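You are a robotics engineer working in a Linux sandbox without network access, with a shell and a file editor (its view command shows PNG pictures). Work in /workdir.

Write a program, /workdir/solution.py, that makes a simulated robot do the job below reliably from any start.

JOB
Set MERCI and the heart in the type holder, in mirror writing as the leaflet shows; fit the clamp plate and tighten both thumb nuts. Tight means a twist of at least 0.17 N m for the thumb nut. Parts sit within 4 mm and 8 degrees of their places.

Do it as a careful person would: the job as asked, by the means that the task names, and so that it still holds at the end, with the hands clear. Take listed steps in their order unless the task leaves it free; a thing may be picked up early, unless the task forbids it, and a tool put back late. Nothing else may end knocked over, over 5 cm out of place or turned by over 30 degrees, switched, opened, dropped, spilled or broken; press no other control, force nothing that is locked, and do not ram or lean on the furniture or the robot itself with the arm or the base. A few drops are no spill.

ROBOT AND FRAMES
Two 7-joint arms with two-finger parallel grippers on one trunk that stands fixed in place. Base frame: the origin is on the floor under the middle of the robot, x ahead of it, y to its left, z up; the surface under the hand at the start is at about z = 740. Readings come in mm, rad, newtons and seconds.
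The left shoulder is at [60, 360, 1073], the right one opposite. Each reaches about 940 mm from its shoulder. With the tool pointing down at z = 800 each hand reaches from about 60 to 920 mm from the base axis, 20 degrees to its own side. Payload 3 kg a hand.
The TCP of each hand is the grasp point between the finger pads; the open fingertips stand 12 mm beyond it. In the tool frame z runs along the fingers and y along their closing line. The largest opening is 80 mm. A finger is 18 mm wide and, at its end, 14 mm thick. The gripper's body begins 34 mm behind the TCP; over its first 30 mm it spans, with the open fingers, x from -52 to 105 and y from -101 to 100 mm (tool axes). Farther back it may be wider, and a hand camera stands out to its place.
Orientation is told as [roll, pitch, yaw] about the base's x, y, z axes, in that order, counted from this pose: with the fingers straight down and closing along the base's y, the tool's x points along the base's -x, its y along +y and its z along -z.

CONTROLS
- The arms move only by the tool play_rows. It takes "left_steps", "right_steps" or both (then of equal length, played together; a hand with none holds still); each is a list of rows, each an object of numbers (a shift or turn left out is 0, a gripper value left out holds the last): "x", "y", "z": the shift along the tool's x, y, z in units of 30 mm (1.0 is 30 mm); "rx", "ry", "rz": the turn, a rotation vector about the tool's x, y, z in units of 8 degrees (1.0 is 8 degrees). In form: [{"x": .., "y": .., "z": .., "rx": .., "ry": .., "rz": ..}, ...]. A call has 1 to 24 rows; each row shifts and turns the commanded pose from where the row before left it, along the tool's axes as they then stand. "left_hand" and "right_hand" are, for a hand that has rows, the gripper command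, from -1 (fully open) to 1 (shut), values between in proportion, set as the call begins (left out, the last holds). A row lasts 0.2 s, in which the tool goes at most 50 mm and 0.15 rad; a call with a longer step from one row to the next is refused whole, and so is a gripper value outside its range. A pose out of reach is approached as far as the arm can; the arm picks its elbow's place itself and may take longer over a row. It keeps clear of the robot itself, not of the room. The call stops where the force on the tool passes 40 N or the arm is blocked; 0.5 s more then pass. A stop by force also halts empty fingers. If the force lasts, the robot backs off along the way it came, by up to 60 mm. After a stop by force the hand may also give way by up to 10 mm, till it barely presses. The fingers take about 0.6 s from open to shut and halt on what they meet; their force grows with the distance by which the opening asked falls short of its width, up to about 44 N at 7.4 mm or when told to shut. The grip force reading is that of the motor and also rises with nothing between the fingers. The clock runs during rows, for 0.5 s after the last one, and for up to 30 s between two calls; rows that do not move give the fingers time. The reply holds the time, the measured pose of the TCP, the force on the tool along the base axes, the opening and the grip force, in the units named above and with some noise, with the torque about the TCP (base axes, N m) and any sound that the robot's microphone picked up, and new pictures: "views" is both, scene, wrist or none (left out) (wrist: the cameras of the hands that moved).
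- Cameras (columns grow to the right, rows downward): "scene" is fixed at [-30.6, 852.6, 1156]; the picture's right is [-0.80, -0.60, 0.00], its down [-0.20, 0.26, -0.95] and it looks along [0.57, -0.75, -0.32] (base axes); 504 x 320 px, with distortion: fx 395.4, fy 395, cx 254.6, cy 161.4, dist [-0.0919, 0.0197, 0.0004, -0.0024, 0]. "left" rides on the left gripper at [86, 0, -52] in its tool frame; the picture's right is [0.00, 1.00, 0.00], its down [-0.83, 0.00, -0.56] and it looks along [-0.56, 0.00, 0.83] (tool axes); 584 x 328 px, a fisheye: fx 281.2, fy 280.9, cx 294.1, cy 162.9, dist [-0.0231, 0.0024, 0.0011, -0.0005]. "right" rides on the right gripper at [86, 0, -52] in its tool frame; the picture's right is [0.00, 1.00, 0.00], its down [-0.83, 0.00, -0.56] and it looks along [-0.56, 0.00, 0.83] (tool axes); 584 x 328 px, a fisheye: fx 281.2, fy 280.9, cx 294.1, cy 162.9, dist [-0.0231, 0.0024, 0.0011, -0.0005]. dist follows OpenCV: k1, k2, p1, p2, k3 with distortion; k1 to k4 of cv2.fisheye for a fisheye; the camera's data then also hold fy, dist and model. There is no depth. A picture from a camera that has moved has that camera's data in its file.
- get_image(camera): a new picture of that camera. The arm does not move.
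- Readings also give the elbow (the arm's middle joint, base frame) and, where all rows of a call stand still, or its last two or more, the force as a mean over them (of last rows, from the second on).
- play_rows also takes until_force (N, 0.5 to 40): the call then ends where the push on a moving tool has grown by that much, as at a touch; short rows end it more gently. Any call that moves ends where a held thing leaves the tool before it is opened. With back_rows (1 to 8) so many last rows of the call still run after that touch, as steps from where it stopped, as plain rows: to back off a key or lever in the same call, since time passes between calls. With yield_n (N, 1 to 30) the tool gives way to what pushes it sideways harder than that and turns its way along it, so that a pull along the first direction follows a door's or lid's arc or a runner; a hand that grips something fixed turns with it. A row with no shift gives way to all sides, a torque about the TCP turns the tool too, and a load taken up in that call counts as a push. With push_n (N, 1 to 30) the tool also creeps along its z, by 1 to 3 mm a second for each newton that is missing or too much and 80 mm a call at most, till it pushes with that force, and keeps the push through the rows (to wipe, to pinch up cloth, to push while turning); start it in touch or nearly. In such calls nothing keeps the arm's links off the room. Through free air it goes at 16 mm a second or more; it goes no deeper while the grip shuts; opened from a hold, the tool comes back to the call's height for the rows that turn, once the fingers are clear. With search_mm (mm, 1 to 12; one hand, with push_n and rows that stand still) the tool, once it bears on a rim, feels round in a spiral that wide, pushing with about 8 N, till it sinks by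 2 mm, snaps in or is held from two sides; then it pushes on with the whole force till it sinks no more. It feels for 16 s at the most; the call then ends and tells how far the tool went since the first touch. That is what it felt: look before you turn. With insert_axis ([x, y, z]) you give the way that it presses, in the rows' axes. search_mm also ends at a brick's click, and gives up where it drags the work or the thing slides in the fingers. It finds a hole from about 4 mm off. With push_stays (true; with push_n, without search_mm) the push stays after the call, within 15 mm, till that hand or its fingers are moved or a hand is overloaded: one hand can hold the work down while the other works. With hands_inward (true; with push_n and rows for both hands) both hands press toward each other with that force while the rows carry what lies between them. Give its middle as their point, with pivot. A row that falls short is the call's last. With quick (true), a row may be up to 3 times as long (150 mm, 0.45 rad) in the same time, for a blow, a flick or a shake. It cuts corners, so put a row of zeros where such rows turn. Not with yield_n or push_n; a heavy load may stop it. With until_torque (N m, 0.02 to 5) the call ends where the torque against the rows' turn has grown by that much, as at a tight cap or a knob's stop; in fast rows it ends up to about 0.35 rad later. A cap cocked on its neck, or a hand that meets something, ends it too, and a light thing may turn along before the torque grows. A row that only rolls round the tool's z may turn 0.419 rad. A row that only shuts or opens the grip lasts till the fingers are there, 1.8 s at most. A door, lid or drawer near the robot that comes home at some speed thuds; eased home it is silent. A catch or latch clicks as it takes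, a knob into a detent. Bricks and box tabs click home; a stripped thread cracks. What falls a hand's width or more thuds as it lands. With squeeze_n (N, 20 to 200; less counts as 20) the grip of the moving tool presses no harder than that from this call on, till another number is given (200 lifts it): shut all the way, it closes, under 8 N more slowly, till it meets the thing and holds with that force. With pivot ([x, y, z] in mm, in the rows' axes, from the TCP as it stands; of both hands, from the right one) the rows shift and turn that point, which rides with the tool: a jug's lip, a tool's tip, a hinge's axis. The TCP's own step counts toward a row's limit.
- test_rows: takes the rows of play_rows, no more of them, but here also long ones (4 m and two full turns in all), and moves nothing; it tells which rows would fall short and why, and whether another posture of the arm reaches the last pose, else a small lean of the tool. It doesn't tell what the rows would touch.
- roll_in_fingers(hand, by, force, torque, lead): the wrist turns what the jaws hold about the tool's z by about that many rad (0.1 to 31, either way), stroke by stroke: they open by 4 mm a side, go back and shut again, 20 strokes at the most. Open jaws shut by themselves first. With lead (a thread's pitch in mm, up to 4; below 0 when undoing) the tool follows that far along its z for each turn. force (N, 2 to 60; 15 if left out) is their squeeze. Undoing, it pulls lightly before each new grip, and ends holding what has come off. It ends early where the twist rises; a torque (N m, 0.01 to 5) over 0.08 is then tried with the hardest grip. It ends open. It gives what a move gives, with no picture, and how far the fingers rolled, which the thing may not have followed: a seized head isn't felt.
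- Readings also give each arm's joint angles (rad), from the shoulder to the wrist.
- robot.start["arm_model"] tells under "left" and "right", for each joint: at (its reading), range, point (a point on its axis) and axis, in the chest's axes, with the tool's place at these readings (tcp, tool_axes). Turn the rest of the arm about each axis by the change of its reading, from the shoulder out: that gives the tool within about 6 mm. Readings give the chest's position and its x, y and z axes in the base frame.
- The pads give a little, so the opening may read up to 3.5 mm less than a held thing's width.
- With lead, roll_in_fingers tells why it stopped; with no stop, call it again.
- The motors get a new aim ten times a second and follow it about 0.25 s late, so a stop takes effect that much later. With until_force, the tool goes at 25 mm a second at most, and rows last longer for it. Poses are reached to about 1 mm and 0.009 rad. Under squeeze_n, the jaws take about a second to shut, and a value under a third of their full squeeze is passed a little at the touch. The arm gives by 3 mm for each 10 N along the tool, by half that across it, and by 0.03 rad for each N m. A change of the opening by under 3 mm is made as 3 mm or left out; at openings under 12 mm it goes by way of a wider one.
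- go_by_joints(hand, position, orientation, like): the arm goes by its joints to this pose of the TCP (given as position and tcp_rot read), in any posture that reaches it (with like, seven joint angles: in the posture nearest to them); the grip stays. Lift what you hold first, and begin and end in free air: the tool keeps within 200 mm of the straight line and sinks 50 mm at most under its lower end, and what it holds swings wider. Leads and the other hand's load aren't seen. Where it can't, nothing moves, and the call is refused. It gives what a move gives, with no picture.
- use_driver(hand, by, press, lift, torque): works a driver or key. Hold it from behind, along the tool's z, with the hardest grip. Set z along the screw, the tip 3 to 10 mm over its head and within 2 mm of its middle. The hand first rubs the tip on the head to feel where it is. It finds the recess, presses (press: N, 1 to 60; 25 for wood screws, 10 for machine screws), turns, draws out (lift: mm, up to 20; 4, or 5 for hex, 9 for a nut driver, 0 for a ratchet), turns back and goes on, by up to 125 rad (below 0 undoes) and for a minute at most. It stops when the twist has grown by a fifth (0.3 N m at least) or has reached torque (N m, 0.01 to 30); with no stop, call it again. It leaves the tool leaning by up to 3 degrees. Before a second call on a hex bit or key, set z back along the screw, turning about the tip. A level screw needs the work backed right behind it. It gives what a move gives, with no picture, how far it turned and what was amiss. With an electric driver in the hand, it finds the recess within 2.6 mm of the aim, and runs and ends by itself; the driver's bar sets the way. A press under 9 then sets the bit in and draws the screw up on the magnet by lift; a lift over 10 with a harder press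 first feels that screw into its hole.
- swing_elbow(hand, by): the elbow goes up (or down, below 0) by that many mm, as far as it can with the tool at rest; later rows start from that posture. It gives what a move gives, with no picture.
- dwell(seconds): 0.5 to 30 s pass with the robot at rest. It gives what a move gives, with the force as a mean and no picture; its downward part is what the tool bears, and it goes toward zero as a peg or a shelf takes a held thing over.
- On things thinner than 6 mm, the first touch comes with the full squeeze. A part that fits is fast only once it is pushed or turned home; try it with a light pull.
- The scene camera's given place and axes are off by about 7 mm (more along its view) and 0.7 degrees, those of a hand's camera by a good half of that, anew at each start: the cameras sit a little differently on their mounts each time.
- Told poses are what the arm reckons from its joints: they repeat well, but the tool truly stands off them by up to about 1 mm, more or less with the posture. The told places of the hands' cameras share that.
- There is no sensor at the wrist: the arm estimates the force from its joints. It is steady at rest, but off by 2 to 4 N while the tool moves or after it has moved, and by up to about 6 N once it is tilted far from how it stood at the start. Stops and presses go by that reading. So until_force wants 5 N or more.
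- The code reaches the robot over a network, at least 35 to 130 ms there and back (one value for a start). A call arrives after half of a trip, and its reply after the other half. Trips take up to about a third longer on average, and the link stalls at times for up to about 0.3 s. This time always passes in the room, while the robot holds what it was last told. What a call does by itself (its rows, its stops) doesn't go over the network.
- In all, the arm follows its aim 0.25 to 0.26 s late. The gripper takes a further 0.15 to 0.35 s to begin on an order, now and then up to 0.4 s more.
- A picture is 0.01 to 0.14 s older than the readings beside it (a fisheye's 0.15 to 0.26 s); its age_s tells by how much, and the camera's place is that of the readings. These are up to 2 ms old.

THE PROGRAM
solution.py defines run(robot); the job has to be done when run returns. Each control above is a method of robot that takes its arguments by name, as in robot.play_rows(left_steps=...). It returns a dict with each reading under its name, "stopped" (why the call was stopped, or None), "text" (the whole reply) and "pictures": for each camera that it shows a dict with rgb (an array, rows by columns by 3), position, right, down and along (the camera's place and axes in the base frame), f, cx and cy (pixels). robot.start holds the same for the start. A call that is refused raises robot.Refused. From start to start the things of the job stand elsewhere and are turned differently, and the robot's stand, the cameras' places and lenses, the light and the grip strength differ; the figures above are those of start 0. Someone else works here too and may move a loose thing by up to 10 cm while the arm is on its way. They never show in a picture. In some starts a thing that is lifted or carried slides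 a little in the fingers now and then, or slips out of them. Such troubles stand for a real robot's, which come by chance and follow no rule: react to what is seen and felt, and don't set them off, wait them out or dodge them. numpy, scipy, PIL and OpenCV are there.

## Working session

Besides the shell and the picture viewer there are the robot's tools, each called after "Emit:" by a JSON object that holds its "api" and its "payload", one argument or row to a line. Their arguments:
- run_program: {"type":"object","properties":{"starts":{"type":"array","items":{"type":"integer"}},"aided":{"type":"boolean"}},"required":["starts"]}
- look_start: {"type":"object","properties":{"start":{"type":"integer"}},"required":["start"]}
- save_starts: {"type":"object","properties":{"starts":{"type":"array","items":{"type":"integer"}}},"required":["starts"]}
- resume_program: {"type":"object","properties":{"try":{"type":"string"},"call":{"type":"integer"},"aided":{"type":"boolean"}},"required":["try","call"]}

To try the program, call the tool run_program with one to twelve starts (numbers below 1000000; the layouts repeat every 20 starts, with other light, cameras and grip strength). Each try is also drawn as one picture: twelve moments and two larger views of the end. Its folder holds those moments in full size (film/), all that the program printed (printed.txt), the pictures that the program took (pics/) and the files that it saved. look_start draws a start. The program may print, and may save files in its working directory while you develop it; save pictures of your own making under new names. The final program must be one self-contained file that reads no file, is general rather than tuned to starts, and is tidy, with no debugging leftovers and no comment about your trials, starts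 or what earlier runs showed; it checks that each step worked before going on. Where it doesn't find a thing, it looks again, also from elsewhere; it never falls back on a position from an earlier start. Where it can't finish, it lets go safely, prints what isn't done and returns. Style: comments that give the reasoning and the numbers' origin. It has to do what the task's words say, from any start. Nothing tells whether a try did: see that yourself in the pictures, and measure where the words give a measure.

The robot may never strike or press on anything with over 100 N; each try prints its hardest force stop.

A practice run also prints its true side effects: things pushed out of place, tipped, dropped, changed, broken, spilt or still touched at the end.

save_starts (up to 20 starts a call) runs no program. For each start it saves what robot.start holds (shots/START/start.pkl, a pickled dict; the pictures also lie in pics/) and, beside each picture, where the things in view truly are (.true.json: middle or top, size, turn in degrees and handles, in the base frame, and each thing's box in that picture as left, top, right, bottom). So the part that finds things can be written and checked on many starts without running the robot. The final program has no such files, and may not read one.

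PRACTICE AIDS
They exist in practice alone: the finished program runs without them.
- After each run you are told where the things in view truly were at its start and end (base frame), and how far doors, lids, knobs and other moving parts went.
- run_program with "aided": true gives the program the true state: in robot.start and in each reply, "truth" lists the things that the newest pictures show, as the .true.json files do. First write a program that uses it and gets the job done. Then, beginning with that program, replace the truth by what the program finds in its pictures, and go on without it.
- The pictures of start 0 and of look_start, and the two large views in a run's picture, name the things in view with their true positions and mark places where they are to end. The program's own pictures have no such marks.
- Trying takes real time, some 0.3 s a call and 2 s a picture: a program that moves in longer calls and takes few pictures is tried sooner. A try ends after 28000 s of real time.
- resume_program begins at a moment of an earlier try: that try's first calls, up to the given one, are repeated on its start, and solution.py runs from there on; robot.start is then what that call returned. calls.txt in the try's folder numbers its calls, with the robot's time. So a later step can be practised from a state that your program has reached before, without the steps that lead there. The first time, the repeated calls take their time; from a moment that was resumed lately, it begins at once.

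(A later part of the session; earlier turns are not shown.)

View /workdir/pics/m1.png

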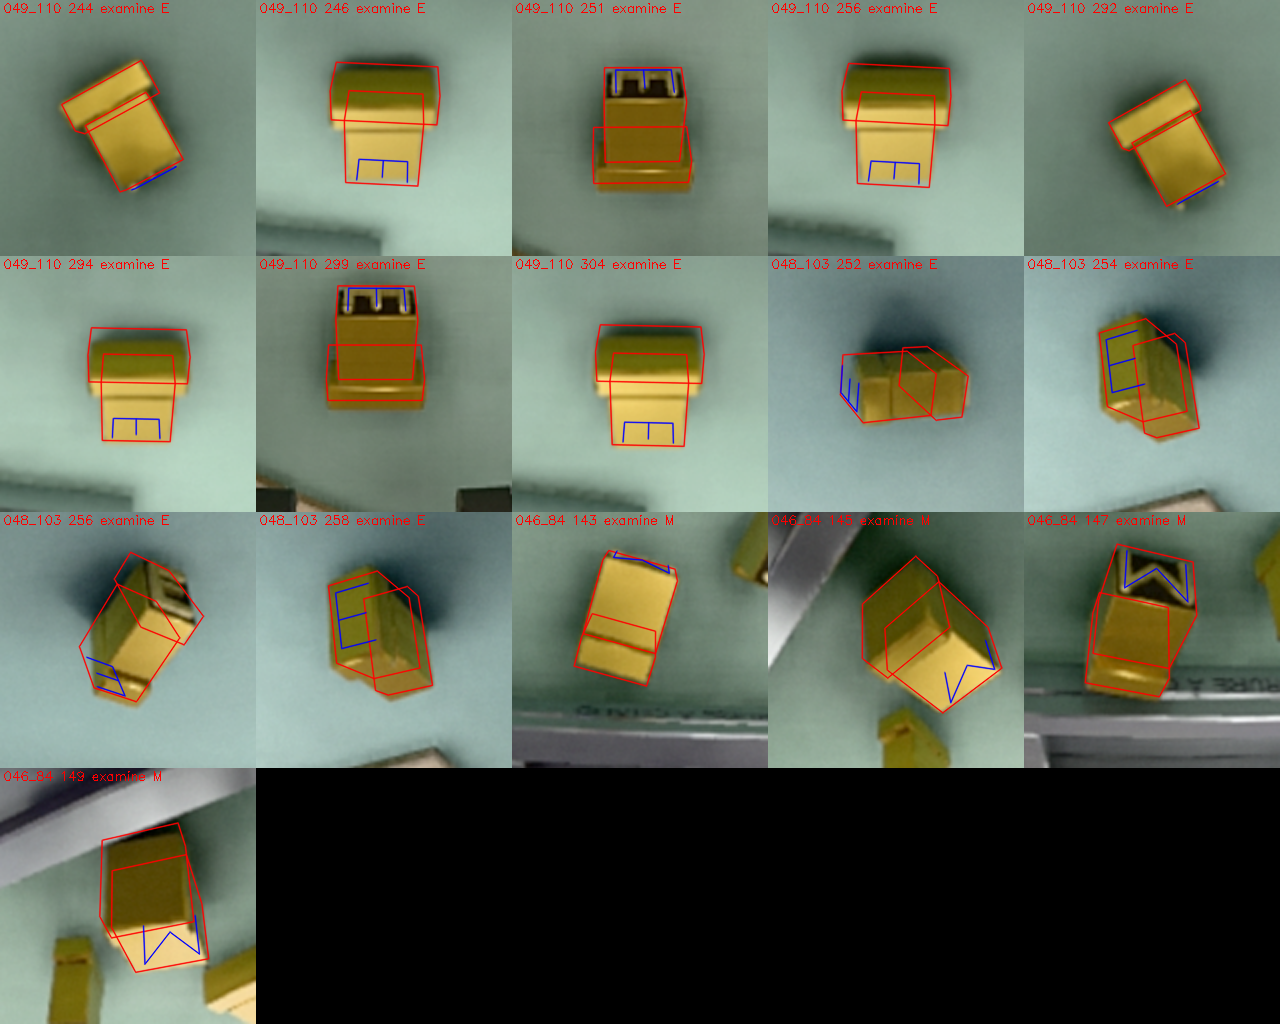

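```bash
cd /workdir; ls; wc -l src/*.py; grep -n "def recognise" -A75 src/*.py | head -150
```

```text
__pycache__
build.sh
dev
pics
runs
shots
solution.py
src
start0
   138 src/10_geometry.py
   121 src/20_camera.py
   173 src/25_fit.py
    77 src/30_things.py
   322 src/35_parts.py
   329 src/40_arm.py
   192 src/50_bench.py
   174 src/60_grips.py
   712 src/70_job.py
    62 src/collect.py
   129 src/debug.py
    38 src/ex1.py
    48 src/ex2.py
    13 src/ex3.py
    26 src/ex4.py
    30 src/ex5.py
    19 src/ex6.py
    31 src/ex_common.py
     6 src/tmp_view.py
  2640 total
src/35_parts.py:285:def recognise(views, centre, neighbours, elsewhere):
src/35_parts.py-286-    """The stamp or nut with about a given centre that best explains two or more close views.
src/35_parts.py-287-
src/35_parts.py-288-    A narrow, a middling and a wide stamp are tried on their foot, side, front and face and leaning, and a nut
src/35_parts.py-289-    flat and on its rim, each at every turn. Into the outlines that fit best go all letters, both ways round.
src/35_parts.py-290-    A kind that is known to be elsewhere has to fit far better than the others.
src/35_parts.py-291-    """
src/35_parts.py-292-    patches = [Patch(view, centre, neighbours) for view in views]
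src/35_parts.py-293-
src/35_parts.py-294-    def turned(kinds, rest, yaws):
src/35_parts.py-295-        poses = [(kind, frame(centre, yaw) @ rest @ frame(-SHAPES[kind].middle)) for kind in kinds for yaw in yaws]
src/35_parts.py-296-        return best_of([(coverage(kind, pose, patches), kind, pose) for kind, pose in poses], 1)[0][1:]
src/35_parts.py-297-
src/35_parts.py-298-    rests = [(frame(roll=angle), 180) for angle in (0, 180)]
src/35_parts.py-299-    rests += [(frame(pitch=angle), 360) for angle in (45, 90)] + [(frame(roll=angle), 360) for angle in (50, 98)]
src/35_parts.py-300-    outlines = [climb(coverage, *turned(("I", "C", "heart"), rest, range(first, first + 90, 15)), patches, (1.6, 0.8))
src/35_parts.py-301-                for rest, period in rests for first in range(0, period, 90)]
src/35_parts.py-302-    fits = [climb(merit, *turned(["nut"], frame(roll=angle), range(0, 360, 15)), patches, (1.6, 0.8))
src/35_parts.py-303-            for angle in (0, 40, 90)]
src/35_parts.py-304-    for _, _, pose in best_of(outlines, 5):
src/35_parts.py-305-        fits += [climb(merit, kind, pose @ frame(yaw=yaw), patches, (1.0,), LEVEL, pose)
src/35_parts.py-306-                 for kind in WIDTHS for yaw in (0, 180)]
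src/35_parts.py-307-    # Where the face is hardly seen, the edges have to tell the width: so the best fit of every kind stays in, too.
src/35_parts.py-308-    fits = best_of(fits, len(fits))
src/35_parts.py-309-    kinds = [kind for _, kind, _ in fits]
src/35_parts.py-310-    fits = [climb(merit, kind, pose, patches, (1.6, 0.8, 0.4))
src/35_parts.py-311-            for rank, (_, kind, pose) in enumerate(fits) if rank < 7 or kind not in kinds[:rank]]
src/35_parts.py-312-    flat = [climb(merit, kind, rested(kind, pose), patches, (1.6, 0.8, 0.4), LEVEL) for _, kind, pose in fits]
src/35_parts.py-313-
src/35_parts.py-314-    def credit(kind, pose):
src/35_parts.py-315-        solid = [box for box in neighbours if not isinstance(box, Steel)]
src/35_parts.py-316-        overlap = max(0, -2 - distance_from(solid, apply(pose, SHAPES[kind].points)).min())
src/35_parts.py-317-        return 0.5 * edge_share(kind, pose, views, neighbours) - 0.05 * overlap - 0.2 * (kind in elsewhere)
src/35_parts.py-318-
src/35_parts.py-319-    # Most things rest flat; one is taken to lean only where that fits clearly better, and not through a neighbour.
src/35_parts.py-320-    _, kind, pose = best_of([(value - doubt + credit(kind, pose), kind, pose)
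src/35_parts.py-321-                             for doubt, entries in ((0, flat), (0.08, fits)) for value, kind, pose in entries], 1)[0]
src/35_parts.py-322-    return Part(kind, oriented(pose, views) if kind == "nut" else pose, views)
```

```bash
cd /workdir; grep -n "def examine" -A70 src/50_bench.py src/70_job.py | head -140; grep -n "met something" -B12 -A6 src/*.py
```

```text
src/70_job.py:211:    def examine_spots(self):
src/70_job.py-212-        """Look at the spots on the work place, which reaches about 450 mm from the holder, and farther if need be."""
src/70_job.py-213-        bench = self.bench
src/70_job.py-214-
src/70_job.py-215-        def complete():
src/70_job.py-216-            unread = sum(part.hidden for part in bench.loose)
src/70_job.py-217-            return sum(not self.having(kind) for kind in WORD) <= unread and len(self.having("nut")) >= 2
src/70_job.py-218-
src/70_job.py-219-        def worth_a_look(spot):
src/70_job.py-220-            if np.linalg.norm(spot - bench.holder[:3, 3]) < 450 \
src/70_job.py-221-                    or any(np.linalg.norm(spot - site) < 30 for site in bench.sites):
src/70_job.py-222-                return True
src/70_job.py-223-            # A part that was dropped is not among the other things that have lain farther off from the first.
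src/70_job.py-224-            old = self.begun and self.misses < 3 and chart(bench.first_views, spot[None, None], "yellow")[0, 0] > 0
src/70_job.py-225-            return not complete() and not old
src/70_job.py-226-
src/70_job.py-227-        while (spot := next(filter(worth_a_look, bench.spots), None)) is not None:
src/70_job.py-228-            self.examine(spot)
src/70_job.py-229-        for part in list(bench.loose) if self.misses else ():
src/70_job.py-230-            if not complete() and part.kind != "plate":
src/70_job.py-231-                self.examine(part.centre)       # what lies right against it makes no spot of its own
src/70_job.py-232-        if not complete():
src/70_job.py-233-            self.miss("not all stamps and nuts were found")
src/70_job.py-234-        for kind in SPARES:
src/70_job.py-235-            for part in self.having(kind):
src/70_job.py-236-                if tilt_of(part.pose) < 1 and not self.begun:
src/70_job.py-237-                    self.homes[kind] = part.pose
src/70_job.py-238-
src/70_job.py-239-    def miss(self, what):
src/70_job.py-240-        """Give up for now; the next search will be more thorough."""
src/70_job.py-241-        self.misses += 1
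src/70_job.py-242-        raise Trouble(what)
src/70_job.py-243-
src/70_job.py-244-    def identify(self, spot):
src/70_job.py-245-        """The stamp or nut that is most like what lies at a spot, and whether it fits well enough."""
src/70_job.py-246-        views, neighbours = self.close_views(spot, 135), self.bench.neighbours(spot)
src/70_job.py-247-        if not views:
src/70_job.py-248-            return None, False
src/70_job.py-249-        elsewhere = [kind for kind in WIDTHS if self.having(kind)]
src/70_job.py-250-
src/70_job.py-251-        def best_near(place, offset=0):
src/70_job.py-252-            part = recognise(views, meeting_point(views, place, neighbours) + offset, neighbours, elsewhere)
src/70_job.py-253-            return part, part.settle(self.bench.levels(part.centre), neighbours)
src/70_job.py-254-
src/70_job.py-255-        part, found = best_near(spot)
src/70_job.py-256-        plain = found and part.named and tilt_of(part.pose) < 1
src/70_job.py-257-        # A thing that leans or fits badly gets two more looks, one that lies gets them at both its ends.
src/70_job.py-258-        if not plain and part.likeness > 0.5 and part.centre[2] > TABLE and (part.edges > 0.35 or self.misses):
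src/70_job.py-259-            axis = part.pose[:3, 2]
src/70_job.py-260-            with suppress(OutOfSight):
src/70_job.py-261-                for toward in (axis, -axis) if abs(axis[2]) < 0.7 else (None, None):
src/70_job.py-262-                    views.append(self.look_at(part.centre, 135, views, toward))
src/70_job.py-263-            part, found = best_near(part.centre)
src/70_job.py-264-            # Two things that lie close together make one blot, whose middle is that of neither.
src/70_job.py-265-            for offset in circle(12, 0)[1::3] if self.misses else ():
src/70_job.py-266-                if not found:
src/70_job.py-267-                    part, found = best_near(spot, offset)
src/70_job.py-268-        log("examine", spot, part.kind, found, part.likeness, part.marked, part.edges, part.centre, yaw_of(part.pose), tilt_of(part.pose))
src/70_job.py-269-        keep("examine", part, views, frame(spot), neighbours)
src/70_job.py-270-        return part, found
src/70_job.py-271-
src/70_job.py:272:    def examine(self, spot):
src/70_job.py-273-        bench = self.bench
src/70_job.py-274-        part, found = self.identify(spot)
src/70_job.py-275-        if found:
src/70_job.py-276-            bench.loose.append(part)
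src/70_job.py-277-            bench.sites.append(part.centre)
src/70_job.py-278-            bench.spots = [other for other in bench.spots if distance_from(part.boxes(), other) > 6]
src/70_job.py-279-        else:
src/70_job.py-280-            bench.spots = [other for other in bench.spots if other is not spot]
src/70_job.py-281-            if part is None or part.likeness > 0.3:
src/70_job.py-282-                bench.clutter.append(spot)
src/70_job.py-283-
src/70_job.py-284-    def in_place(self, name, views):
src/70_job.py-285-        """Whether the views show a part at its seat in the holder. If so, it counts as fitted from now on."""
src/70_job.py-286-        bench = self.bench
src/70_job.py-287-        bench.fitted.pop(name, None)
src/70_job.py-288-        seat = bench.holder @ SEATS[name]
src/70_job.py-289-        part = Part(name.split()[0], seat, views)
src/70_job.py-290-        if name in WORD:
src/70_job.py-291-            # In the row only the faces show clearly.
src/70_job.py-292-            patches = [Patch(view, part.centre, ()) for view in views]
src/70_job.py-293-            score = partial(marking_match, enough=0.2)
src/70_job.py-294-            fits = [climb(score, name, seat @ frame((x, 0, 0)), patches, (0.8, 0.4, 0.2), SLIDING)
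src/70_job.py-295-                    for x in (0, -2, -6, -9)]
src/70_job.py-296-            part.marked, _, part.pose = best_of(fits, 1)[0]
src/70_job.py-297-            # Right beside the bright steel a letter matches less well, down to 0.6; in a single view it is known.
src/70_job.py-298-            clear = part.named or len(views) == 1 and part.marked > 0.45
src/70_job.py-299-        else:
src/70_job.py-300-            heights = (0,) if name == "plate" else np.arange(0, NUT_STARTED - NUT_HOME + 1, 2)
src/70_job.py-301-            leeway = ON_LEVEL if name == "plate" else np.array([0.3, 0.3, 2, 1e-3, 1e-3, 1e-3])
src/70_job.py-302-            part.pose, share = max((align([part.shape], seat @ frame((0, 0, z)), views, leeway, (3, 2), bench.parts())
src/70_job.py-303-                                    for z in heights), key=lambda fit: fit[1])
src/70_job.py-304-            part.likeness = share
src/70_job.py-305-            top = apply(part.pose, circle(7.5, NUT_HEIGHT))
src/70_job.py-306-            clear = share > 0.5 if name == "plate" else share > 0.4 and chart(views, top[None], "yellow").mean() > 0.4
src/70_job.py-307-        off = step_between(seat, part.pose)
src/70_job.py-308-        log("in place", name, part.likeness, part.marked, off * K)
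src/70_job.py-309-        keep("place", part, views, seat)
src/70_job.py-310-        if clear and np.hypot(*off[:2]) < 3.5 and abs(off[5]) < 0.1:
src/70_job.py-311-            bench.fitted[name] = part
src/70_job.py-312-        elif name in WORD and part.named and abs(off[1]) < 2 and abs(off[5]) < 0.1:
src/70_job.py-313-            # It has dropped into the slot short of its seat, and is to be taken from there.
src/70_job.py-314-            bench.loose = [other for other in bench.loose if other.kind != name] + [part]
src/70_job.py-315-        return name in bench.fitted
src/70_job.py-316-
src/70_job.py-317-    # -- moving things
src/70_job.py-318-
src/70_job.py-319-    def plan(self, part, goals, **manner):
src/70_job.py-320-        """A plan that the robot agrees to, with the arm brought over the part, and the view from there."""
src/70_job.py-321-        for _ in range(8):
src/70_job.py-322-            plan = best_plan(self.bench, part, goals, self.efforts, **manner)
src/70_job.py-323-            if plan is None:
src/70_job.py-324-                break
src/70_job.py-325-            arm, points = plan.arm, hand_points(plan.opening)
src/70_job.py-326-            log("plan", part.kind, manner, arm.side, plan.pick, plan.place, plan.grip[:3, 3])
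src/70_job.py-327-            self.engage(arm)
src/70_job.py-328-            arm.spread(plan.opening)
src/70_job.py-329-            start, end = approach(plan.pick, points), approach(plan.place, points)
src/70_job.py-330-            across = next(arm.route(start, end, self.obstacles(), points, loaded=True), None)
src/70_job.py-331-            path = across and arm.path_to(start, self.obstacles(), [plan.pick, start] + across + [plan.place])
src/70_job.py-332-            if path:
src/70_job.py-333-                return plan, self.venture(arm, path)
src/70_job.py-334-            self.failed += 2 * [(arm, plan.pick)]
src/70_job.py-335-        return None, None
src/70_job.py-336-
src/70_job.py-337-    def pick_up(self, plan, view):
src/70_job.py-338-        """Take a part after a last look at it, since it may have been moved meanwhile."""
src/70_job.py-339-        arm, part, bench = plan.arm, plan.part, self.bench
src/70_job.py-340-        bench.loose.remove(part)
src/70_job.py-341-        part.pose = plan.pose
src/70_job.py-342-        # A flat view tells distance badly, so then the earlier ones help.
src/50_bench.py-44-    """What is known of the table and of the things on it."""
src/50_bench.py-45-
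src/50_bench.py-46-    def __init__(self, views):
src/50_bench.py-47-        self.first_views = views
src/50_bench.py-48-        self.views = views          # the latest survey
src/50_bench.py-49-        self.holder = None
src/50_bench.py-50-        self.ribs = []
src/50_bench.py-51-        self.fitted = {}            # the parts in the holder, by the names of their seats
src/50_bench.py-52-        self.loose = []             # the other parts that have been recognised
src/50_bench.py-53-        self.spots = []             # places with something of brass that has not been looked at closely
src/50_bench.py-54-        self.clutter = []           # and those where it was neither a stamp nor a nut
src/50_bench.py-55-        self.sites = []             # and all those where it was one
src/50_bench.py:56:        self.bumps = []             # where and how high the fingertips met something on their way down
src/50_bench.py-57-        points = grid((120, 600), (-500, 500), TABLE)
src/50_bench.py-58-        self.front = points[0, np.argmax(np.median(chart(views, points, "table"), 0) > 0), 0]
src/50_bench.py-59-        # The table is 700 mm deep. A wall stands behind it, and reels 60 mm high along its last 130 mm.
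src/50_bench.py-60-        self.fixtures = [Box((self.front + depth, 1500), (-1500, 1500), (0, top))
src/50_bench.py-61-                         for depth, top in ((-10, TABLE), (555, TABLE + 70), (680, 2000))]
src/50_bench.py-62-        self.leaflets = []
--
src/70_job.py-345-        found = part.refit(views, bench.neighbours(part.centre), free)
src/70_job.py-346-        log("last look", part.kind, found, part.likeness, part.marked, part.edges, step_between(plan.pose, part.pose) * K)
src/70_job.py-347-        keep("last", part, views, plan.pose)
src/70_job.py-348-        if not found or apart(part.pose, plan.pose) > 4:
src/70_job.py-349-            raise Trouble(f"the {part.kind} is not where it was")
src/70_job.py-350-        self.failed.append((arm, plan.pick))
src/70_job.py-351-        plan.pick = waypoint(part.pose @ plan.grip, plan.pick[3])
src/70_job.py-352-        arm.move([approach(plan.pick, arm.points)])
src/70_job.py-353-        # The wandering force estimate alone can end a press, so it takes two stops to tell of a touch.
src/70_job.py-354-        if all(arm.press(plan.pick, 3.0, 8.0) > 2.5 for _ in range(2)):
src/70_job.py-355-            log("bump", arm.where - plan.pick, arm.reading("ft_force"))
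src/70_job.py-356-            bench.bumps.append(np.r_[plan.pick[:2], apply(arm.pose, arm.points)[:, 2].min()])
src/70_job.py:357:            raise Trouble(f"the fingers met something on their way to the {part.kind}")
src/70_job.py-358-        arm.spread(0, squeeze_n=200)
src/70_job.py-359-        log("grip", arm.gap, plan.width, arm.where - plan.pick)
src/70_job.py-360-        if part.hidden and plan.width == WIDTHS[part.kind]:
src/70_job.py-361-            # The fingers tell its width better than its outline did; the pads give by half a millimetre.
src/70_job.py-362-            part.kind = min(WIDTHS, key=lambda kind: abs(WIDTHS[kind] - 0.5 - arm.gap) + 2 * len(self.having(kind)))
src/70_job.py-363-            plan.width = WIDTHS[part.kind]
--
src/70_job.py-583-            sweep = [turned(way, by) for by in np.linspace(-SWING, SWING, 5)]
src/70_job.py-584-            if cost == np.inf or arm.clearance(sweep, bench.obstacles(bench.fitted[name], 0.0), points) < 0:
src/70_job.py-585-                continue
src/70_job.py-586-            self.engage(arm)
src/70_job.py-587-            arm.spread(2 * NUT_RADIUS + PLAY)
src/70_job.py-588-            path = arm.path_to(raised(way, 35), self.obstacles(), sweep)
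src/70_job.py-589-            if path:
src/70_job.py-590-                self.nut_height(name, self.venture(arm, path))
src/70_job.py-591-                way = waypoint(pose(flip), way[3])
src/70_job.py-592-                arm.move([raised(way, 30)])
src/70_job.py-593-                if arm.press(way, 3.0, 8.0) > 2:
src/70_job.py-594-                    self.failed.append((arm, turned(way, SWING)))
src/70_job.py:595:                    raise Trouble("the fingers met something on their way to a nut")
src/70_job.py-596-                return arm, way
src/70_job.py-597-        raise Trouble("no hand can turn a nut there")
src/70_job.py-598-
src/70_job.py-599-    def nut_height(self, name, view):
src/70_job.py-600-        """See that a nut is on its stud, and tell how far above the plate."""
src/70_job.py-601-        self.locate_holder([view])
```

```bash
cd /workdir; cat dev/t90.py; echo ------; cat dev/t91.py; echo -----; cat dev/sub.py; echo ----; grep -n "def distance_from" -A12 src/*.py; grep -n "def parts" -A10 src/50_bench.py; grep -n "def neighbours" -A16 src/50_bench.py
```

```text
from mock import *
import inspect
src=inspect.getsource(S.recognise) if False else open('/workdir/src/35_parts.py').read().split('def recognise')[1]
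src='def recognise2'+src.replace("    _, kind, pose = best_of([(value - doubt","    global ALLFITS; ALLFITS=[(value - doubt + credit(kind, pose), value, kind, pose) for doubt, entries in ((0, flat), (0.08, fits)) for value, kind, pose in entries]; PATCHES[:]=patches\n    _, kind, pose = best_of([(value - doubt")
S.PATCHES=[]
exec(src,S.__dict__)
for a in sys.argv[1:]:
    run,n=a.split(':'); b,s=run.split('_')
    k=[k for k in kept('%s_start%s'%(b,s)) if k['tag']=='examine' and k['n']==int(n)][0]
    V=k['V']; B=k['B']; c=S.Part(k['kind'],k['pose']).centre
    T=min([t for v in V for t in v.truth or [] if 'stamp' in t['name']],key=lambda t:np.linalg.norm(c-t['centre']))
    p=S.recognise2(V,S.meeting_point(V,c,B),B)
    print(a,T['name'],T['centre'],[v.side for v in V],'->',p.kind)
    seen=set()
    for tot,val,kind,pose in sorted(S.ALLFITS,key=lambda e:-e[0]):
        if kind in seen: continue
        seen.add(kind)
        if len(seen)>5: break
        print('   ',kind,'%.3f val %.3f cover %.3f marked %.2f'%(tot,val,S.coverage(kind,pose,S.PATCHES),S.marking_match(kind,pose,S.PATCHES)),[tuple(np.round(q.marked(kind,pose),2)) for q in S.PATCHES if q.marked(kind,pose)[1]],S.Part(kind,pose).centre-T['centre'],'%.0f'%S.tilt_of(pose))
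------
from mock import *
run='049_start127'
J,B,K=state(run,1200)
print('front',B.front)
B.fitted={'M':S.Part('M',B.holder@S.SEATS['M'])}
for k in K:
    if k['tag']=='examine' and k['ref'][0,3]<230:
        V=k['V']; spot=k['ref'][:3,3]; nb=B.neighbours(spot)
        T=[t for v in V for t in v.truth or [] if 'letter e' in t['name']]
        p=S.recognise(V,S.meeting_point(V,spot,nb),nb,[x for x in S.WIDTHS if x!='E']); f=p.settle(B.levels(p.centre),nb)
        print(k['n'],len(V),p.kind,f,'%.2f %.2f %.2f'%(p.likeness,p.marked,p.edges),T and p.centre-T[0]['centre'],'%.0f'%S.tilt_of(p.pose),p.pose[:3,2],T and {a:T[0][a] for a in T[0] if a in('tilt','yaw')})
-----
def sub(f,a,b,n=1):
    f='/workdir/src/'+f; s=open(f).read(); assert a in s,(f,a); open(f,'w').write(s.replace(a,b,n))
def between(f,a,b,new):
    """replace from the start of a up to the start of b"""
    f='/workdir/src/'+f; s=open(f).read(); i=s.index(a); j=s.index(b,i+1) if b else len(s); open(f,'w').write(s[:i]+new+s[j:])
----
src/10_geometry.py:137:def distance_from(boxes, points):
src/10_geometry.py-138-    return np.min([box.distance(points) for box in boxes] + [np.full(np.shape(points)[:-1], np.inf)], 0)
84:    def parts(self, but=None, grown=0.0):
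85-        return [box for part in self.known if part is not but for box in part.boxes(grown)]
86-
87-    def levels(self, place):
88-        """The heights that a stamp or nut may rest on at a place."""
89-        on_holder = HEAD.at(self.holder).distance(np.r_[place[:2], TABLE + 1]) < 0
90-        return TABLE + np.array([SLOT_FLOOR, RIM, NUT_HOME]) if on_holder else np.array([TABLE, BOARD])
91-
92-    def neighbours(self, place, but=None):
93-        """The boxes of known things that can show right beside a place; one is the dark beyond the table's edge."""
94-        boxes = self.parts(but, 0.8) + [box.at(self.holder, 1.0) for box in HANDLE] + [HEAD.at(self.holder)]
92:    def neighbours(self, place, but=None):
93-        """The boxes of known things that can show right beside a place; one is the dark beyond the table's edge."""
94-        boxes = self.parts(but, 0.8) + [box.at(self.holder, 1.0) for box in HANDLE] + [HEAD.at(self.holder)]
95-        boxes.append(Steel((-1000, self.front + 5), (-1500, 1500), (0, TABLE - 1)))
96-        return [box for box in boxes if box.distance(place) < 80]
97-
98-    def obstacles(self, but=None, margin=2.0, leaflet_margin=14.0):
99-        boxes = self.furniture(leaflet_margin)
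100-        if self.holder is None:
101-            return boxes
102-        boxes += [Box((-16, 16), (-16, 16), (0, 36), frame((*spot[:2], TABLE))) for spot in self.spots + self.clutter]
103-        return boxes + self.ribs + HOLDER.at(self.holder, margin) + self.parts(but, margin) + [
104-            # The work places to either side hold things up to 140 mm high, 730 mm or more from the holder.
105-            Box((0, 1500), y + self.holder[1, 3], (0, TABLE + 160)) for y in np.array([(-2000, -680), (680, 2000)])]
106-
107-    def fit_holder(self, views, plated, hidden, shift=0):
108-        """The holder's pose in close views, and the share of its edges that show there."""
```

```bash
cd /workdir; cat src/35_parts.py | sed -n 1,284p
```

```text
# ----------------------------------------------------------------------------- stamps and nuts

# A stamp's x runs across its letter and y up the letter. It stands on a foot 24 mm deep; its body is 18 mm deep.
WIDTHS = {"M": 19.0, "E": 12.0, "R": 14.0, "C": 15.5, "I": 11.0, "heart": 21.0, "A": 18.0, "L": 10.0}
FOOT, FACE, LETTER_TOP = 8.0, 27.5, 29.0
NUT_RADIUS, NUT_HEIGHT = 12.0, 11.0
NUT_FLIP = frame((0, 0, NUT_HEIGHT), roll=180)

# The middle lines of the strokes, 2.5 mm wide, as they show on the faces: mirrored.
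STROKES = {
    "M": [[(-7.2, -6.4), (-7.2, 6.4), (0, -2.4), (7.2, 6.4), (7.2, -6.4)]],
    "E": [[(-4, 6.4), (4, 6.4), (4, -6.4), (-4, -6.4)], [(4, 0), (-2.6, 0)]],
    "R": [[(4.7, -6.4), (4.7, 6.4), (-1.5, 6.4), (-3.7, 5.2), (-4.5, 2.8), (-3.7, 0.6), (-1.5, -0.5), (4.7, -0.5)],
          [(-0.5, -0.5), (-4.7, -6.4)]],
    "C": [[(6 * np.cos(a) - 0.4, 6.4 * np.sin(a)) for a in np.radians(range(-140, 141, 20))]],
    "I": [[(0, -6.4), (0, 6.4)], [(-2.7, 6.4), (2.7, 6.4)], [(-2.7, -6.4), (2.7, -6.4)]],
    "heart": [[(side * x, y) for x, y in ((0, -5.6), (5.8, 0.3), (7, 2.7), (6.2, 5.3), (4, 6.4), (2.2, 5.7), (0, 3.2))]
              for side in (1, -1)],
    "A": [[(-6.7, -6.4), (0, 6.4), (6.7, -6.4)], [(-4, -2), (4, -2)]],
    "L": [[(2.2, 6.4), (2.2, -6.4), (-2.8, -6.4)]],
}


def stamp_shape(half):
    foot, ledge, waist, face = (rectangle(half, *size) for size in ((12, 0), (12, FOOT), (9, FOOT), (9, FACE)))
    return Shape([Box((-half, half), (-12, 12), (0, FOOT)), Box((-half, half), (-9, 9), (FOOT, FACE))],
                 [foot, ledge, face, *zip(foot[1:], ledge[1:]), *zip(waist[1:], face[1:])], 1.5)


SHAPES = {kind: stamp_shape(width / 2) for kind, width in WIDTHS.items()}
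NUT_RIMS = [circle(NUT_RADIUS, 0), circle(NUT_RADIUS, NUT_HEIGHT)]
SHAPES["nut"] = Shape([Box((-11.5, 11.5), (-4.8, 4.8), (0, NUT_HEIGHT), frame(yaw=yaw)) for yaw in (0, 45, 90, 135)],
                      NUT_RIMS + [circle(3, NUT_HEIGHT), circle(3.6, 0)], 1.2, hulls=[np.vstack(NUT_RIMS)])
SHAPES["plate"] = PLATE


def marking(kind):
    """Points on a thing's top and how bright each should be: a cream letter on black, or a nut's dark hole."""
    scale, half = 10, 12
    canvas = np.zeros((2 * half * scale,) * 2, np.uint8)
    x, y = np.indices(canvas.shape)[::-1] / scale - half
    if kind == "nut":
        canvas[np.hypot(x, y) > 3] = 255
        inside, z = np.hypot(x, y) < 7, NUT_HEIGHT
    else:
        lines = [np.int32(np.round(scale * (np.array(line) + half))) for line in STROKES[kind]]
        cv2.polylines(canvas, lines, False, 255, int(2.5 * scale))
        if kind == "heart":
            cv2.fillPoly(canvas, lines, 255)
        inside, z = (np.abs(x) < WIDTHS[kind] / 2 - 0.4) & (np.abs(y) < 8.6), LETTER_TOP - 0.6
    chosen = inside & (np.indices(canvas.shape) % 6 == 0).all(0)
    bright = cv2.GaussianBlur(canvas, (0, 0), 0.5 * scale) / 255
    return np.c_[x[chosen], y[chosen], np.full(chosen.sum(), z)], bright[chosen]


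MARKINGS = {kind: marking(kind) for kind in [*WIDTHS, "nut"]}


class Patch:
    """The piece of a view round a place, to compare stamps and nuts with. Known neighbours count neither way."""

    def __init__(self, view, place, neighbours):
        self.view, self.origin, self.to_camera = view, view.origin, inverse(view.camera)
        self.scale = view.eye.focal[0] / np.linalg.norm(place - view.origin)
        half = int(34 * self.scale)
        self.corner = np.round(view.project(place)) - half
        self.pixels = self.corner + np.indices((2 * half + 1,) * 2).T
        behind = apply(view.camera, 1000 * view.eye.rays(self.pixels))
        self.shown = sample(view.looks["part"], self.pixels)
        self.face = np.dstack([sample(view.tones, self.pixels)[..., 0], view.sees(behind)]).astype(np.float32)
        # Brass that glares is bleached, so what is overexposed tells nothing either.
        glare = (sample(view.rgb[..., 0], self.pixels) > 248) & (self.shown < 0.9)
        self.seen = view.sees(behind) & ~glare
        black = self.shown > sample(view.looks["yellow"], self.pixels) + 0.2
        for box in neighbours:
            self.seen &= ~(box.hides(view.origin, behind) & (black if isinstance(box, Steel) else True))
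        self.gain = ((2 * self.shown - 1) * self.seen).astype(np.float32)

    def project(self, pose, points):
        return self.view.eye.pixels(apply(self.to_camera @ pose, points)) - self.corner

    def middle(self, place):
        """The middle of the blot nearest to a place."""
        pixel = self.view.project(place)
        for _ in range(6):
            weights = self.shown * self.seen * (np.linalg.norm(self.pixels - pixel, axis=-1) < 19 * self.scale) + 1e-6
            pixel = np.tensordot(weights, self.pixels, 2) / weights.sum()
        return pixel

    def outline(self, kind, pose):
        mask = np.zeros(self.gain.shape, np.uint8)
        shape = SHAPES[kind]
        # Blur widens a blot by about 3 %.
        for corners in self.project(pose, shape.middle + 1.03 * (shape.hulls - shape.middle)):
            cv2.fillConvexPoly(mask, cv2.convexHull(np.int32(16 * corners)), 1, cv2.LINE_4, 4)
        return mask

    def covered(self, kind, pose):
        """What an outline covers of the blot, less what it covers of the background; a part shows about 500 mm2."""
        return float(np.vdot(self.gain, self.outline(kind, pose))) / self.scale ** 2 / 500

    def likeness(self, kind, pose):
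        """Shared over joint area of an outline and of the blot in and just round it."""
        inside = self.outline(kind, pose)
        near = cv2.dilate(inside, np.ones((int(8 * self.scale) | 1,) * 2))
        return np.sum(self.shown * self.seen * inside) / (np.sum(np.maximum(self.shown, inside) * self.seen * near) + 1)

    def marked(self, kind, pose):
        """Correlation of a thing's marking with what shows there, and how squarely the camera sees that."""
        if kind == "nut" and apply(inverse(pose), self.origin)[2] < 0:
            pose = pose @ NUT_FLIP
        facing = ramp(unit(self.origin - apply(pose, (0, 0, FACE / 2))) @ pose[:3, 2], 0.5, 0.7)
        points, bright = MARKINGS[kind]
        shown, weights = sample(self.face, self.project(pose, points)).T
        if not facing or weights.mean() < 0.5:
            return 0.0, 0.0
        a, b = (values - values @ weights / weights.sum() for values in (shown, bright))
        return (a * b) @ weights / np.sqrt((a * a) @ weights * ((b * b) @ weights) + 1e-9), facing


def marking_match(kind, pose, patches, enough=1.0):
    """The mean over the views; it is marked down unless they see the top squarely enough, taken together."""
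    values, weights = np.array([patch.marked(kind, pose) for patch in patches]).T
    return values @ weights / max(enough, weights.sum())


def coverage(kind, pose, patches):
    return sum(patch.covered(kind, pose) for patch in patches) / len(patches)


def merit(kind, pose, patches):
    """Outline and marking together. The square keeps chance matches of a marking, up to 0.4, from counting much."""
    marked = marking_match(kind, pose, patches)
    return coverage(kind, pose, patches) + 0.5 * marked * abs(marked)


def edge_share(kind, pose, views, neighbours):
    """The share of a thing's edges that show in the views; each view is allowed a millimetre of error."""
    solid = [box for box in neighbours if not isinstance(box, Steel)]
    return np.mean([align([SHAPES[kind]], pose, [view], ANYHOW / 12, (3, 2), solid)[1] for view in views])


# Which shifts and turns are free, along and about x, y and z.
ALL, SLIDING, LEVEL = (1, 1, 1, 1, 1, 1), (1, 1, 0, 0, 0, 1), (1, 1, 1, 0, 0, 1)


def climb(score, kind, pose, patches, sizes, free=ALL, axes=np.eye(4)):
    """Shift and turn a thing along the free ones of some axes, in steps of the given sizes, while its score grows."""
    best = score(kind, pose, patches)
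    own = np.kron(np.eye(2), axes[:3, :3].T @ pose[:3, :3])
    # It turns about its middle or about its top; the latter keeps a marking that fits in place.
    middle = SHAPES[kind].middle
    for size in sizes:
        moves = [frame(pivot) @ nudge(sign * step) @ frame(-pivot)
                 for step in np.diag([size] * 3 + [size / 14] * 3)[np.array(free, bool)] @ own for sign in (1, -1)
                 for pivot in ([middle, 2 * middle] if step[3:].any() else [middle])]
        for _ in range(8):
            before = best
            for move in moves:
                value = score(kind, pose @ move, patches)
                if value > best:
                    best, pose = value, pose @ move
            if best - before < 1e-3:
                break
    return best, kind, pose


def rested(kind, pose):
    """The nearest pose, with the same middle, in which a thing can rest on level ground."""
    # On its front or back a stamp is tilted by 8 degrees, since its foot stands out.
    sides = circle(1, 0) if kind == "nut" else [(1, 0, 0), (-1, 0, 0), (0, 0.99, -0.14), (0, -0.99, -0.14)]
    up = max(np.vstack([UP, -UP, sides]) @ pose[:3, :3].T, key=lambda way: way[2])
    middle = apply(pose, SHAPES[kind].middle)
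    turn = unit(np.cross(up, UP)) * np.arccos(min(1, up[2] / np.linalg.norm(up)))
    return frame(middle) @ nudge(np.r_[0, 0, 0, turn]) @ frame(-middle) @ pose


def resting(kind, turn):
    """A turned thing, shifted so that it touches the origin's level with its middle over the origin."""
    part = Part(kind, turn)
    return frame((*-part.centre[:2], -part.bottom)) @ turn


class Part:
    """A loose thing with its pose and the close views that it was found in."""

    def __init__(self, kind, pose, views=()):
        self.kind, self.pose, self.views = kind, pose, list(views)
        self.likeness = self.marked = self.edges = 0.0

    @property
    def shape(self):
        return SHAPES[self.kind]

    @property
    def centre(self):
        return apply(self.pose, self.shape.middle)

    @property
    def bottom(self):
        return apply(self.pose, self.shape.hulls)[..., 2].min()

    @property
    def named(self):
        """Whether its kind is certain. The outline of a stamp that hides its face tells only about how wide it is."""
        # One that stands and has been seen from all sides is known even where the views disagree by a millimetre.
        seen_round = len(self.views) > 2 and tilt_of(self.pose) < 1
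        return self.kind not in WIDTHS or self.marked > (0.45 if seen_round else 0.65)

    @property
    def hidden(self):
        """Whether it is a stamp that has to be stood up before its letter can be read."""
        return not self.named and tilt_of(self.pose) > 30

    def boxes(self, grown=0.0):
        return self.shape.at(self.pose, grown)

    def refit(self, views, neighbours, free=SLIDING, axes=np.eye(4)):
        """Correct the pose along the free axes, and tell whether the views show the thing there."""
        if self.kind == "plate":
            leeway = np.where(free, ANYHOW, 1e-5)
            self.pose, self.likeness = align([PLATE], self.pose, views, leeway, (14, 9, 5, 3, 2), neighbours)
            # Against the holder's dark steel it loses up to half of its edges.
            touching = distance_from(neighbours, apply(self.pose, PLATE.points)).min() < 10
            return self.likeness > (0.33 if touching else 0.6)
        patches = [Patch(view, self.centre, neighbours) for view in views]
        _, _, self.pose = climb(merit, self.kind, self.pose, patches, (1.6, 0.8, 0.4, 0.2), free, axes)
        self.likeness = min(patch.likeness(self.kind, self.pose) for patch in patches)
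        self.marked = marking_match(self.kind, self.pose, patches)
        self.edges = edge_share(self.kind, self.pose, views, neighbours)
        return self.edges + self.likeness + 0.3 * max(0, self.marked) > 1.15

    def settle(self, levels, neighbours):
        """Put a thing that is nearly on one of the levels exactly on it; two views tell height only to 2 mm.

        Tells whether it is a part at all: these show 0.65 or more of their edges, flowers and beads under 0.45.
        """
        lift = min(np.array(levels) - self.bottom, key=abs)
        self.pose = frame((0, 0, lift if abs(lift) < 3.1 else 0)) @ self.pose
        return self.refit(self.views, neighbours) and self.edges > 0.5 and self.bottom > TABLE - 1


def meeting_point(views, place, neighbours):
    """The point nearest to the rays through the middle of the blot at a place."""
    normal, side = 0.01 * np.eye(3), 0.01 * place
    for view in views:
        ray = view.camera[:3, :3] @ view.eye.rays(Patch(view, place, neighbours).middle(place))
        across = np.eye(3) - np.outer(ray, ray)
        normal, side = normal + across, side + across @ view.origin
    x, y, z = np.linalg.solve(normal, side)
    return np.array([x, y, np.clip(z, TABLE + 5, TABLE + 55)])


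def best_of(entries, count):
    return sorted(entries, key=lambda entry: -entry[0])[:count]


def hole_radius(pose, view):
    """The radius of the hole in a nut's face: that of a circle fitted to the strongest edges round its axis."""
    ways, radii = circle(1, 0)[1:], np.arange(1.0, 6.01, 0.1)
    rows, middle = np.c_[ways[:, :2], np.ones(len(ways))], np.array([0, 0, NUT_HEIGHT])
    for _ in range(3):
        tones = sample(view.tones, view.project(apply(pose, middle + ways[:, None] * radii[:, None])))
        edges = radii[3:-3][np.argmax(np.linalg.norm(tones[:, 6:] - tones[:, :-6], axis=-1), 1)]
        x, y, radius = least_squares(lambda fit: rows @ fit - edges, (0, 0, np.median(edges)),
                                     loss="cauchy", f_scale=0.3).x
        middle += (x, y, 0)
    return radius


def oriented(pose, views):
    """A nut's pose with z out of its top. It takes the thread only one way up, and its hole tells which.

    That shows a radius of 2.9 mm in the top and of 3.6 mm in the underside.
    """
    def top_shows(face):
        facing = [view for view in views if unit(apply(inverse(face), view.origin))[2] > 0.5]
        return sum(3.25 - hole_radius(face, view) for view in facing) + 0.01 * face[2, 2]

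    return max(pose, pose @ NUT_FLIP, key=top_shows)
```

```bash
cd /workdir/dev; cat mock.py | head -70; cat bench_rec.py
```

```text
from kept import *
import time
np.set_printoptions(suppress=True,precision=1,linewidth=200)
class FakeRobot:
    def __init__(s,n): s.start=pickle.load(open('/workdir/shots/%d/start.pkl'%n,'rb'))
def job_of(run,which=0):
    K=kept(run); J=S.Job(FakeRobot(int(run.split('start')[1])%20))
    V=[k for k in K if k['tag']=='survey'][which]['V']; J.bench=S.Bench(V); J.bench.holder=[k for k in K if k['tag']=='holder'][0]['ref']
    for a in J.arms: a.aim=a.mirrored(S.PARKED)
    return J,K
def lying(kind,rest,place,yaw):
    pose=S.rested(kind,S.frame((0,0,750),yaw)@rest); p=S.Part(kind,pose); p.pose=S.frame((place[0]-p.centre[0],place[1]-p.centre[1],740-p.bottom))@pose; return p
def state(run,n):
    """Job and Bench as they were at call n (roughly)"""
    K=[k for k in kept(run) if k['n']<=n]; J=S.Job(FakeRobot(int(run.split('start')[1])%20))
    J.bench=B=S.Bench([k for k in K if k['tag']=='survey'][0]['V']); B.views=[k for k in K if k['tag']=='survey'][-1]['V']
    B.holder=[k for k in K if k['tag']=='holder'][-1]['ref']
    for a in J.arms: a.aim=a.mirrored(S.PARKED)
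    return J,B,K
def part_of(k):
    p=S.Part(k['kind'],k['pose'],k['V']); p.marked=0.9; return p
# bench_rec.py make | run PART NPARTS OUT : recognition of stored hard cases against the truth
from mock import *
cv2.setNumThreads(1)
def boxes(k):
    out=[]
    for l,h,p in k['boxes']:
        size=np.array(h)-np.array(l)
        out.append((S.Steel if abs(size[2]-6.6)<0.01 or size[0]>170 else S.Box)(*np.c_[l,h],p))
    return out
def kind_of(t): n=t['name']; return 'nut' if 'nut' in n else 'heart' if 'heart' in n else n[7].upper()
def cases():
    seen=set()
    for r in ('025','026','027','028','029','030','031','032','038','042','043'):
        for k in kept(r):
            if k['tag']!='examine': continue
            c=k['ref'][:3,3]
            T=[t for v in k['views'] for t in (v.get('truth') or []) if ('stamp' in t['name'] or 'nut' in t['name']) and np.hypot(*(np.array(t['centre'])-c)[:2])<16]
            if not T: continue
            t=min(T,key=lambda t:np.linalg.norm(t['centre']-c))
            if t['tilt']<5 or t['centre'][2]>775: continue
            key=(k['run'],tuple(t['centre']),k['n']//100)
            if key in seen: continue
            seen.add(key); yield k,t
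if __name__=='__main__':
    part,n,out=int(sys.argv[1]),int(sys.argv[2]),sys.argv[3]; R=[]
    for i,(k,t) in enumerate(cases()):
        if i%n!=part: continue
        V=k['V']; nb=boxes(k); t0=time.time()
        c=S.meeting_point(V,k['ref'][:3,3],nb); p=S.recognise(V,c,nb); f=p.settle([740,746],nb)
        R.append(dict(run=k['run'],n=k['n'],views=len(V),true=kind_of(t),tc=t['centre'],tt=t['tilt'],kind=p.kind,found=f,c=p.centre,tilt=S.tilt_of(p.pose),named=p.named,e=p.edges,l=p.likeness,m=p.marked,t=time.time()-t0))
    pickle.dump(R,open(out,'wb'))
```

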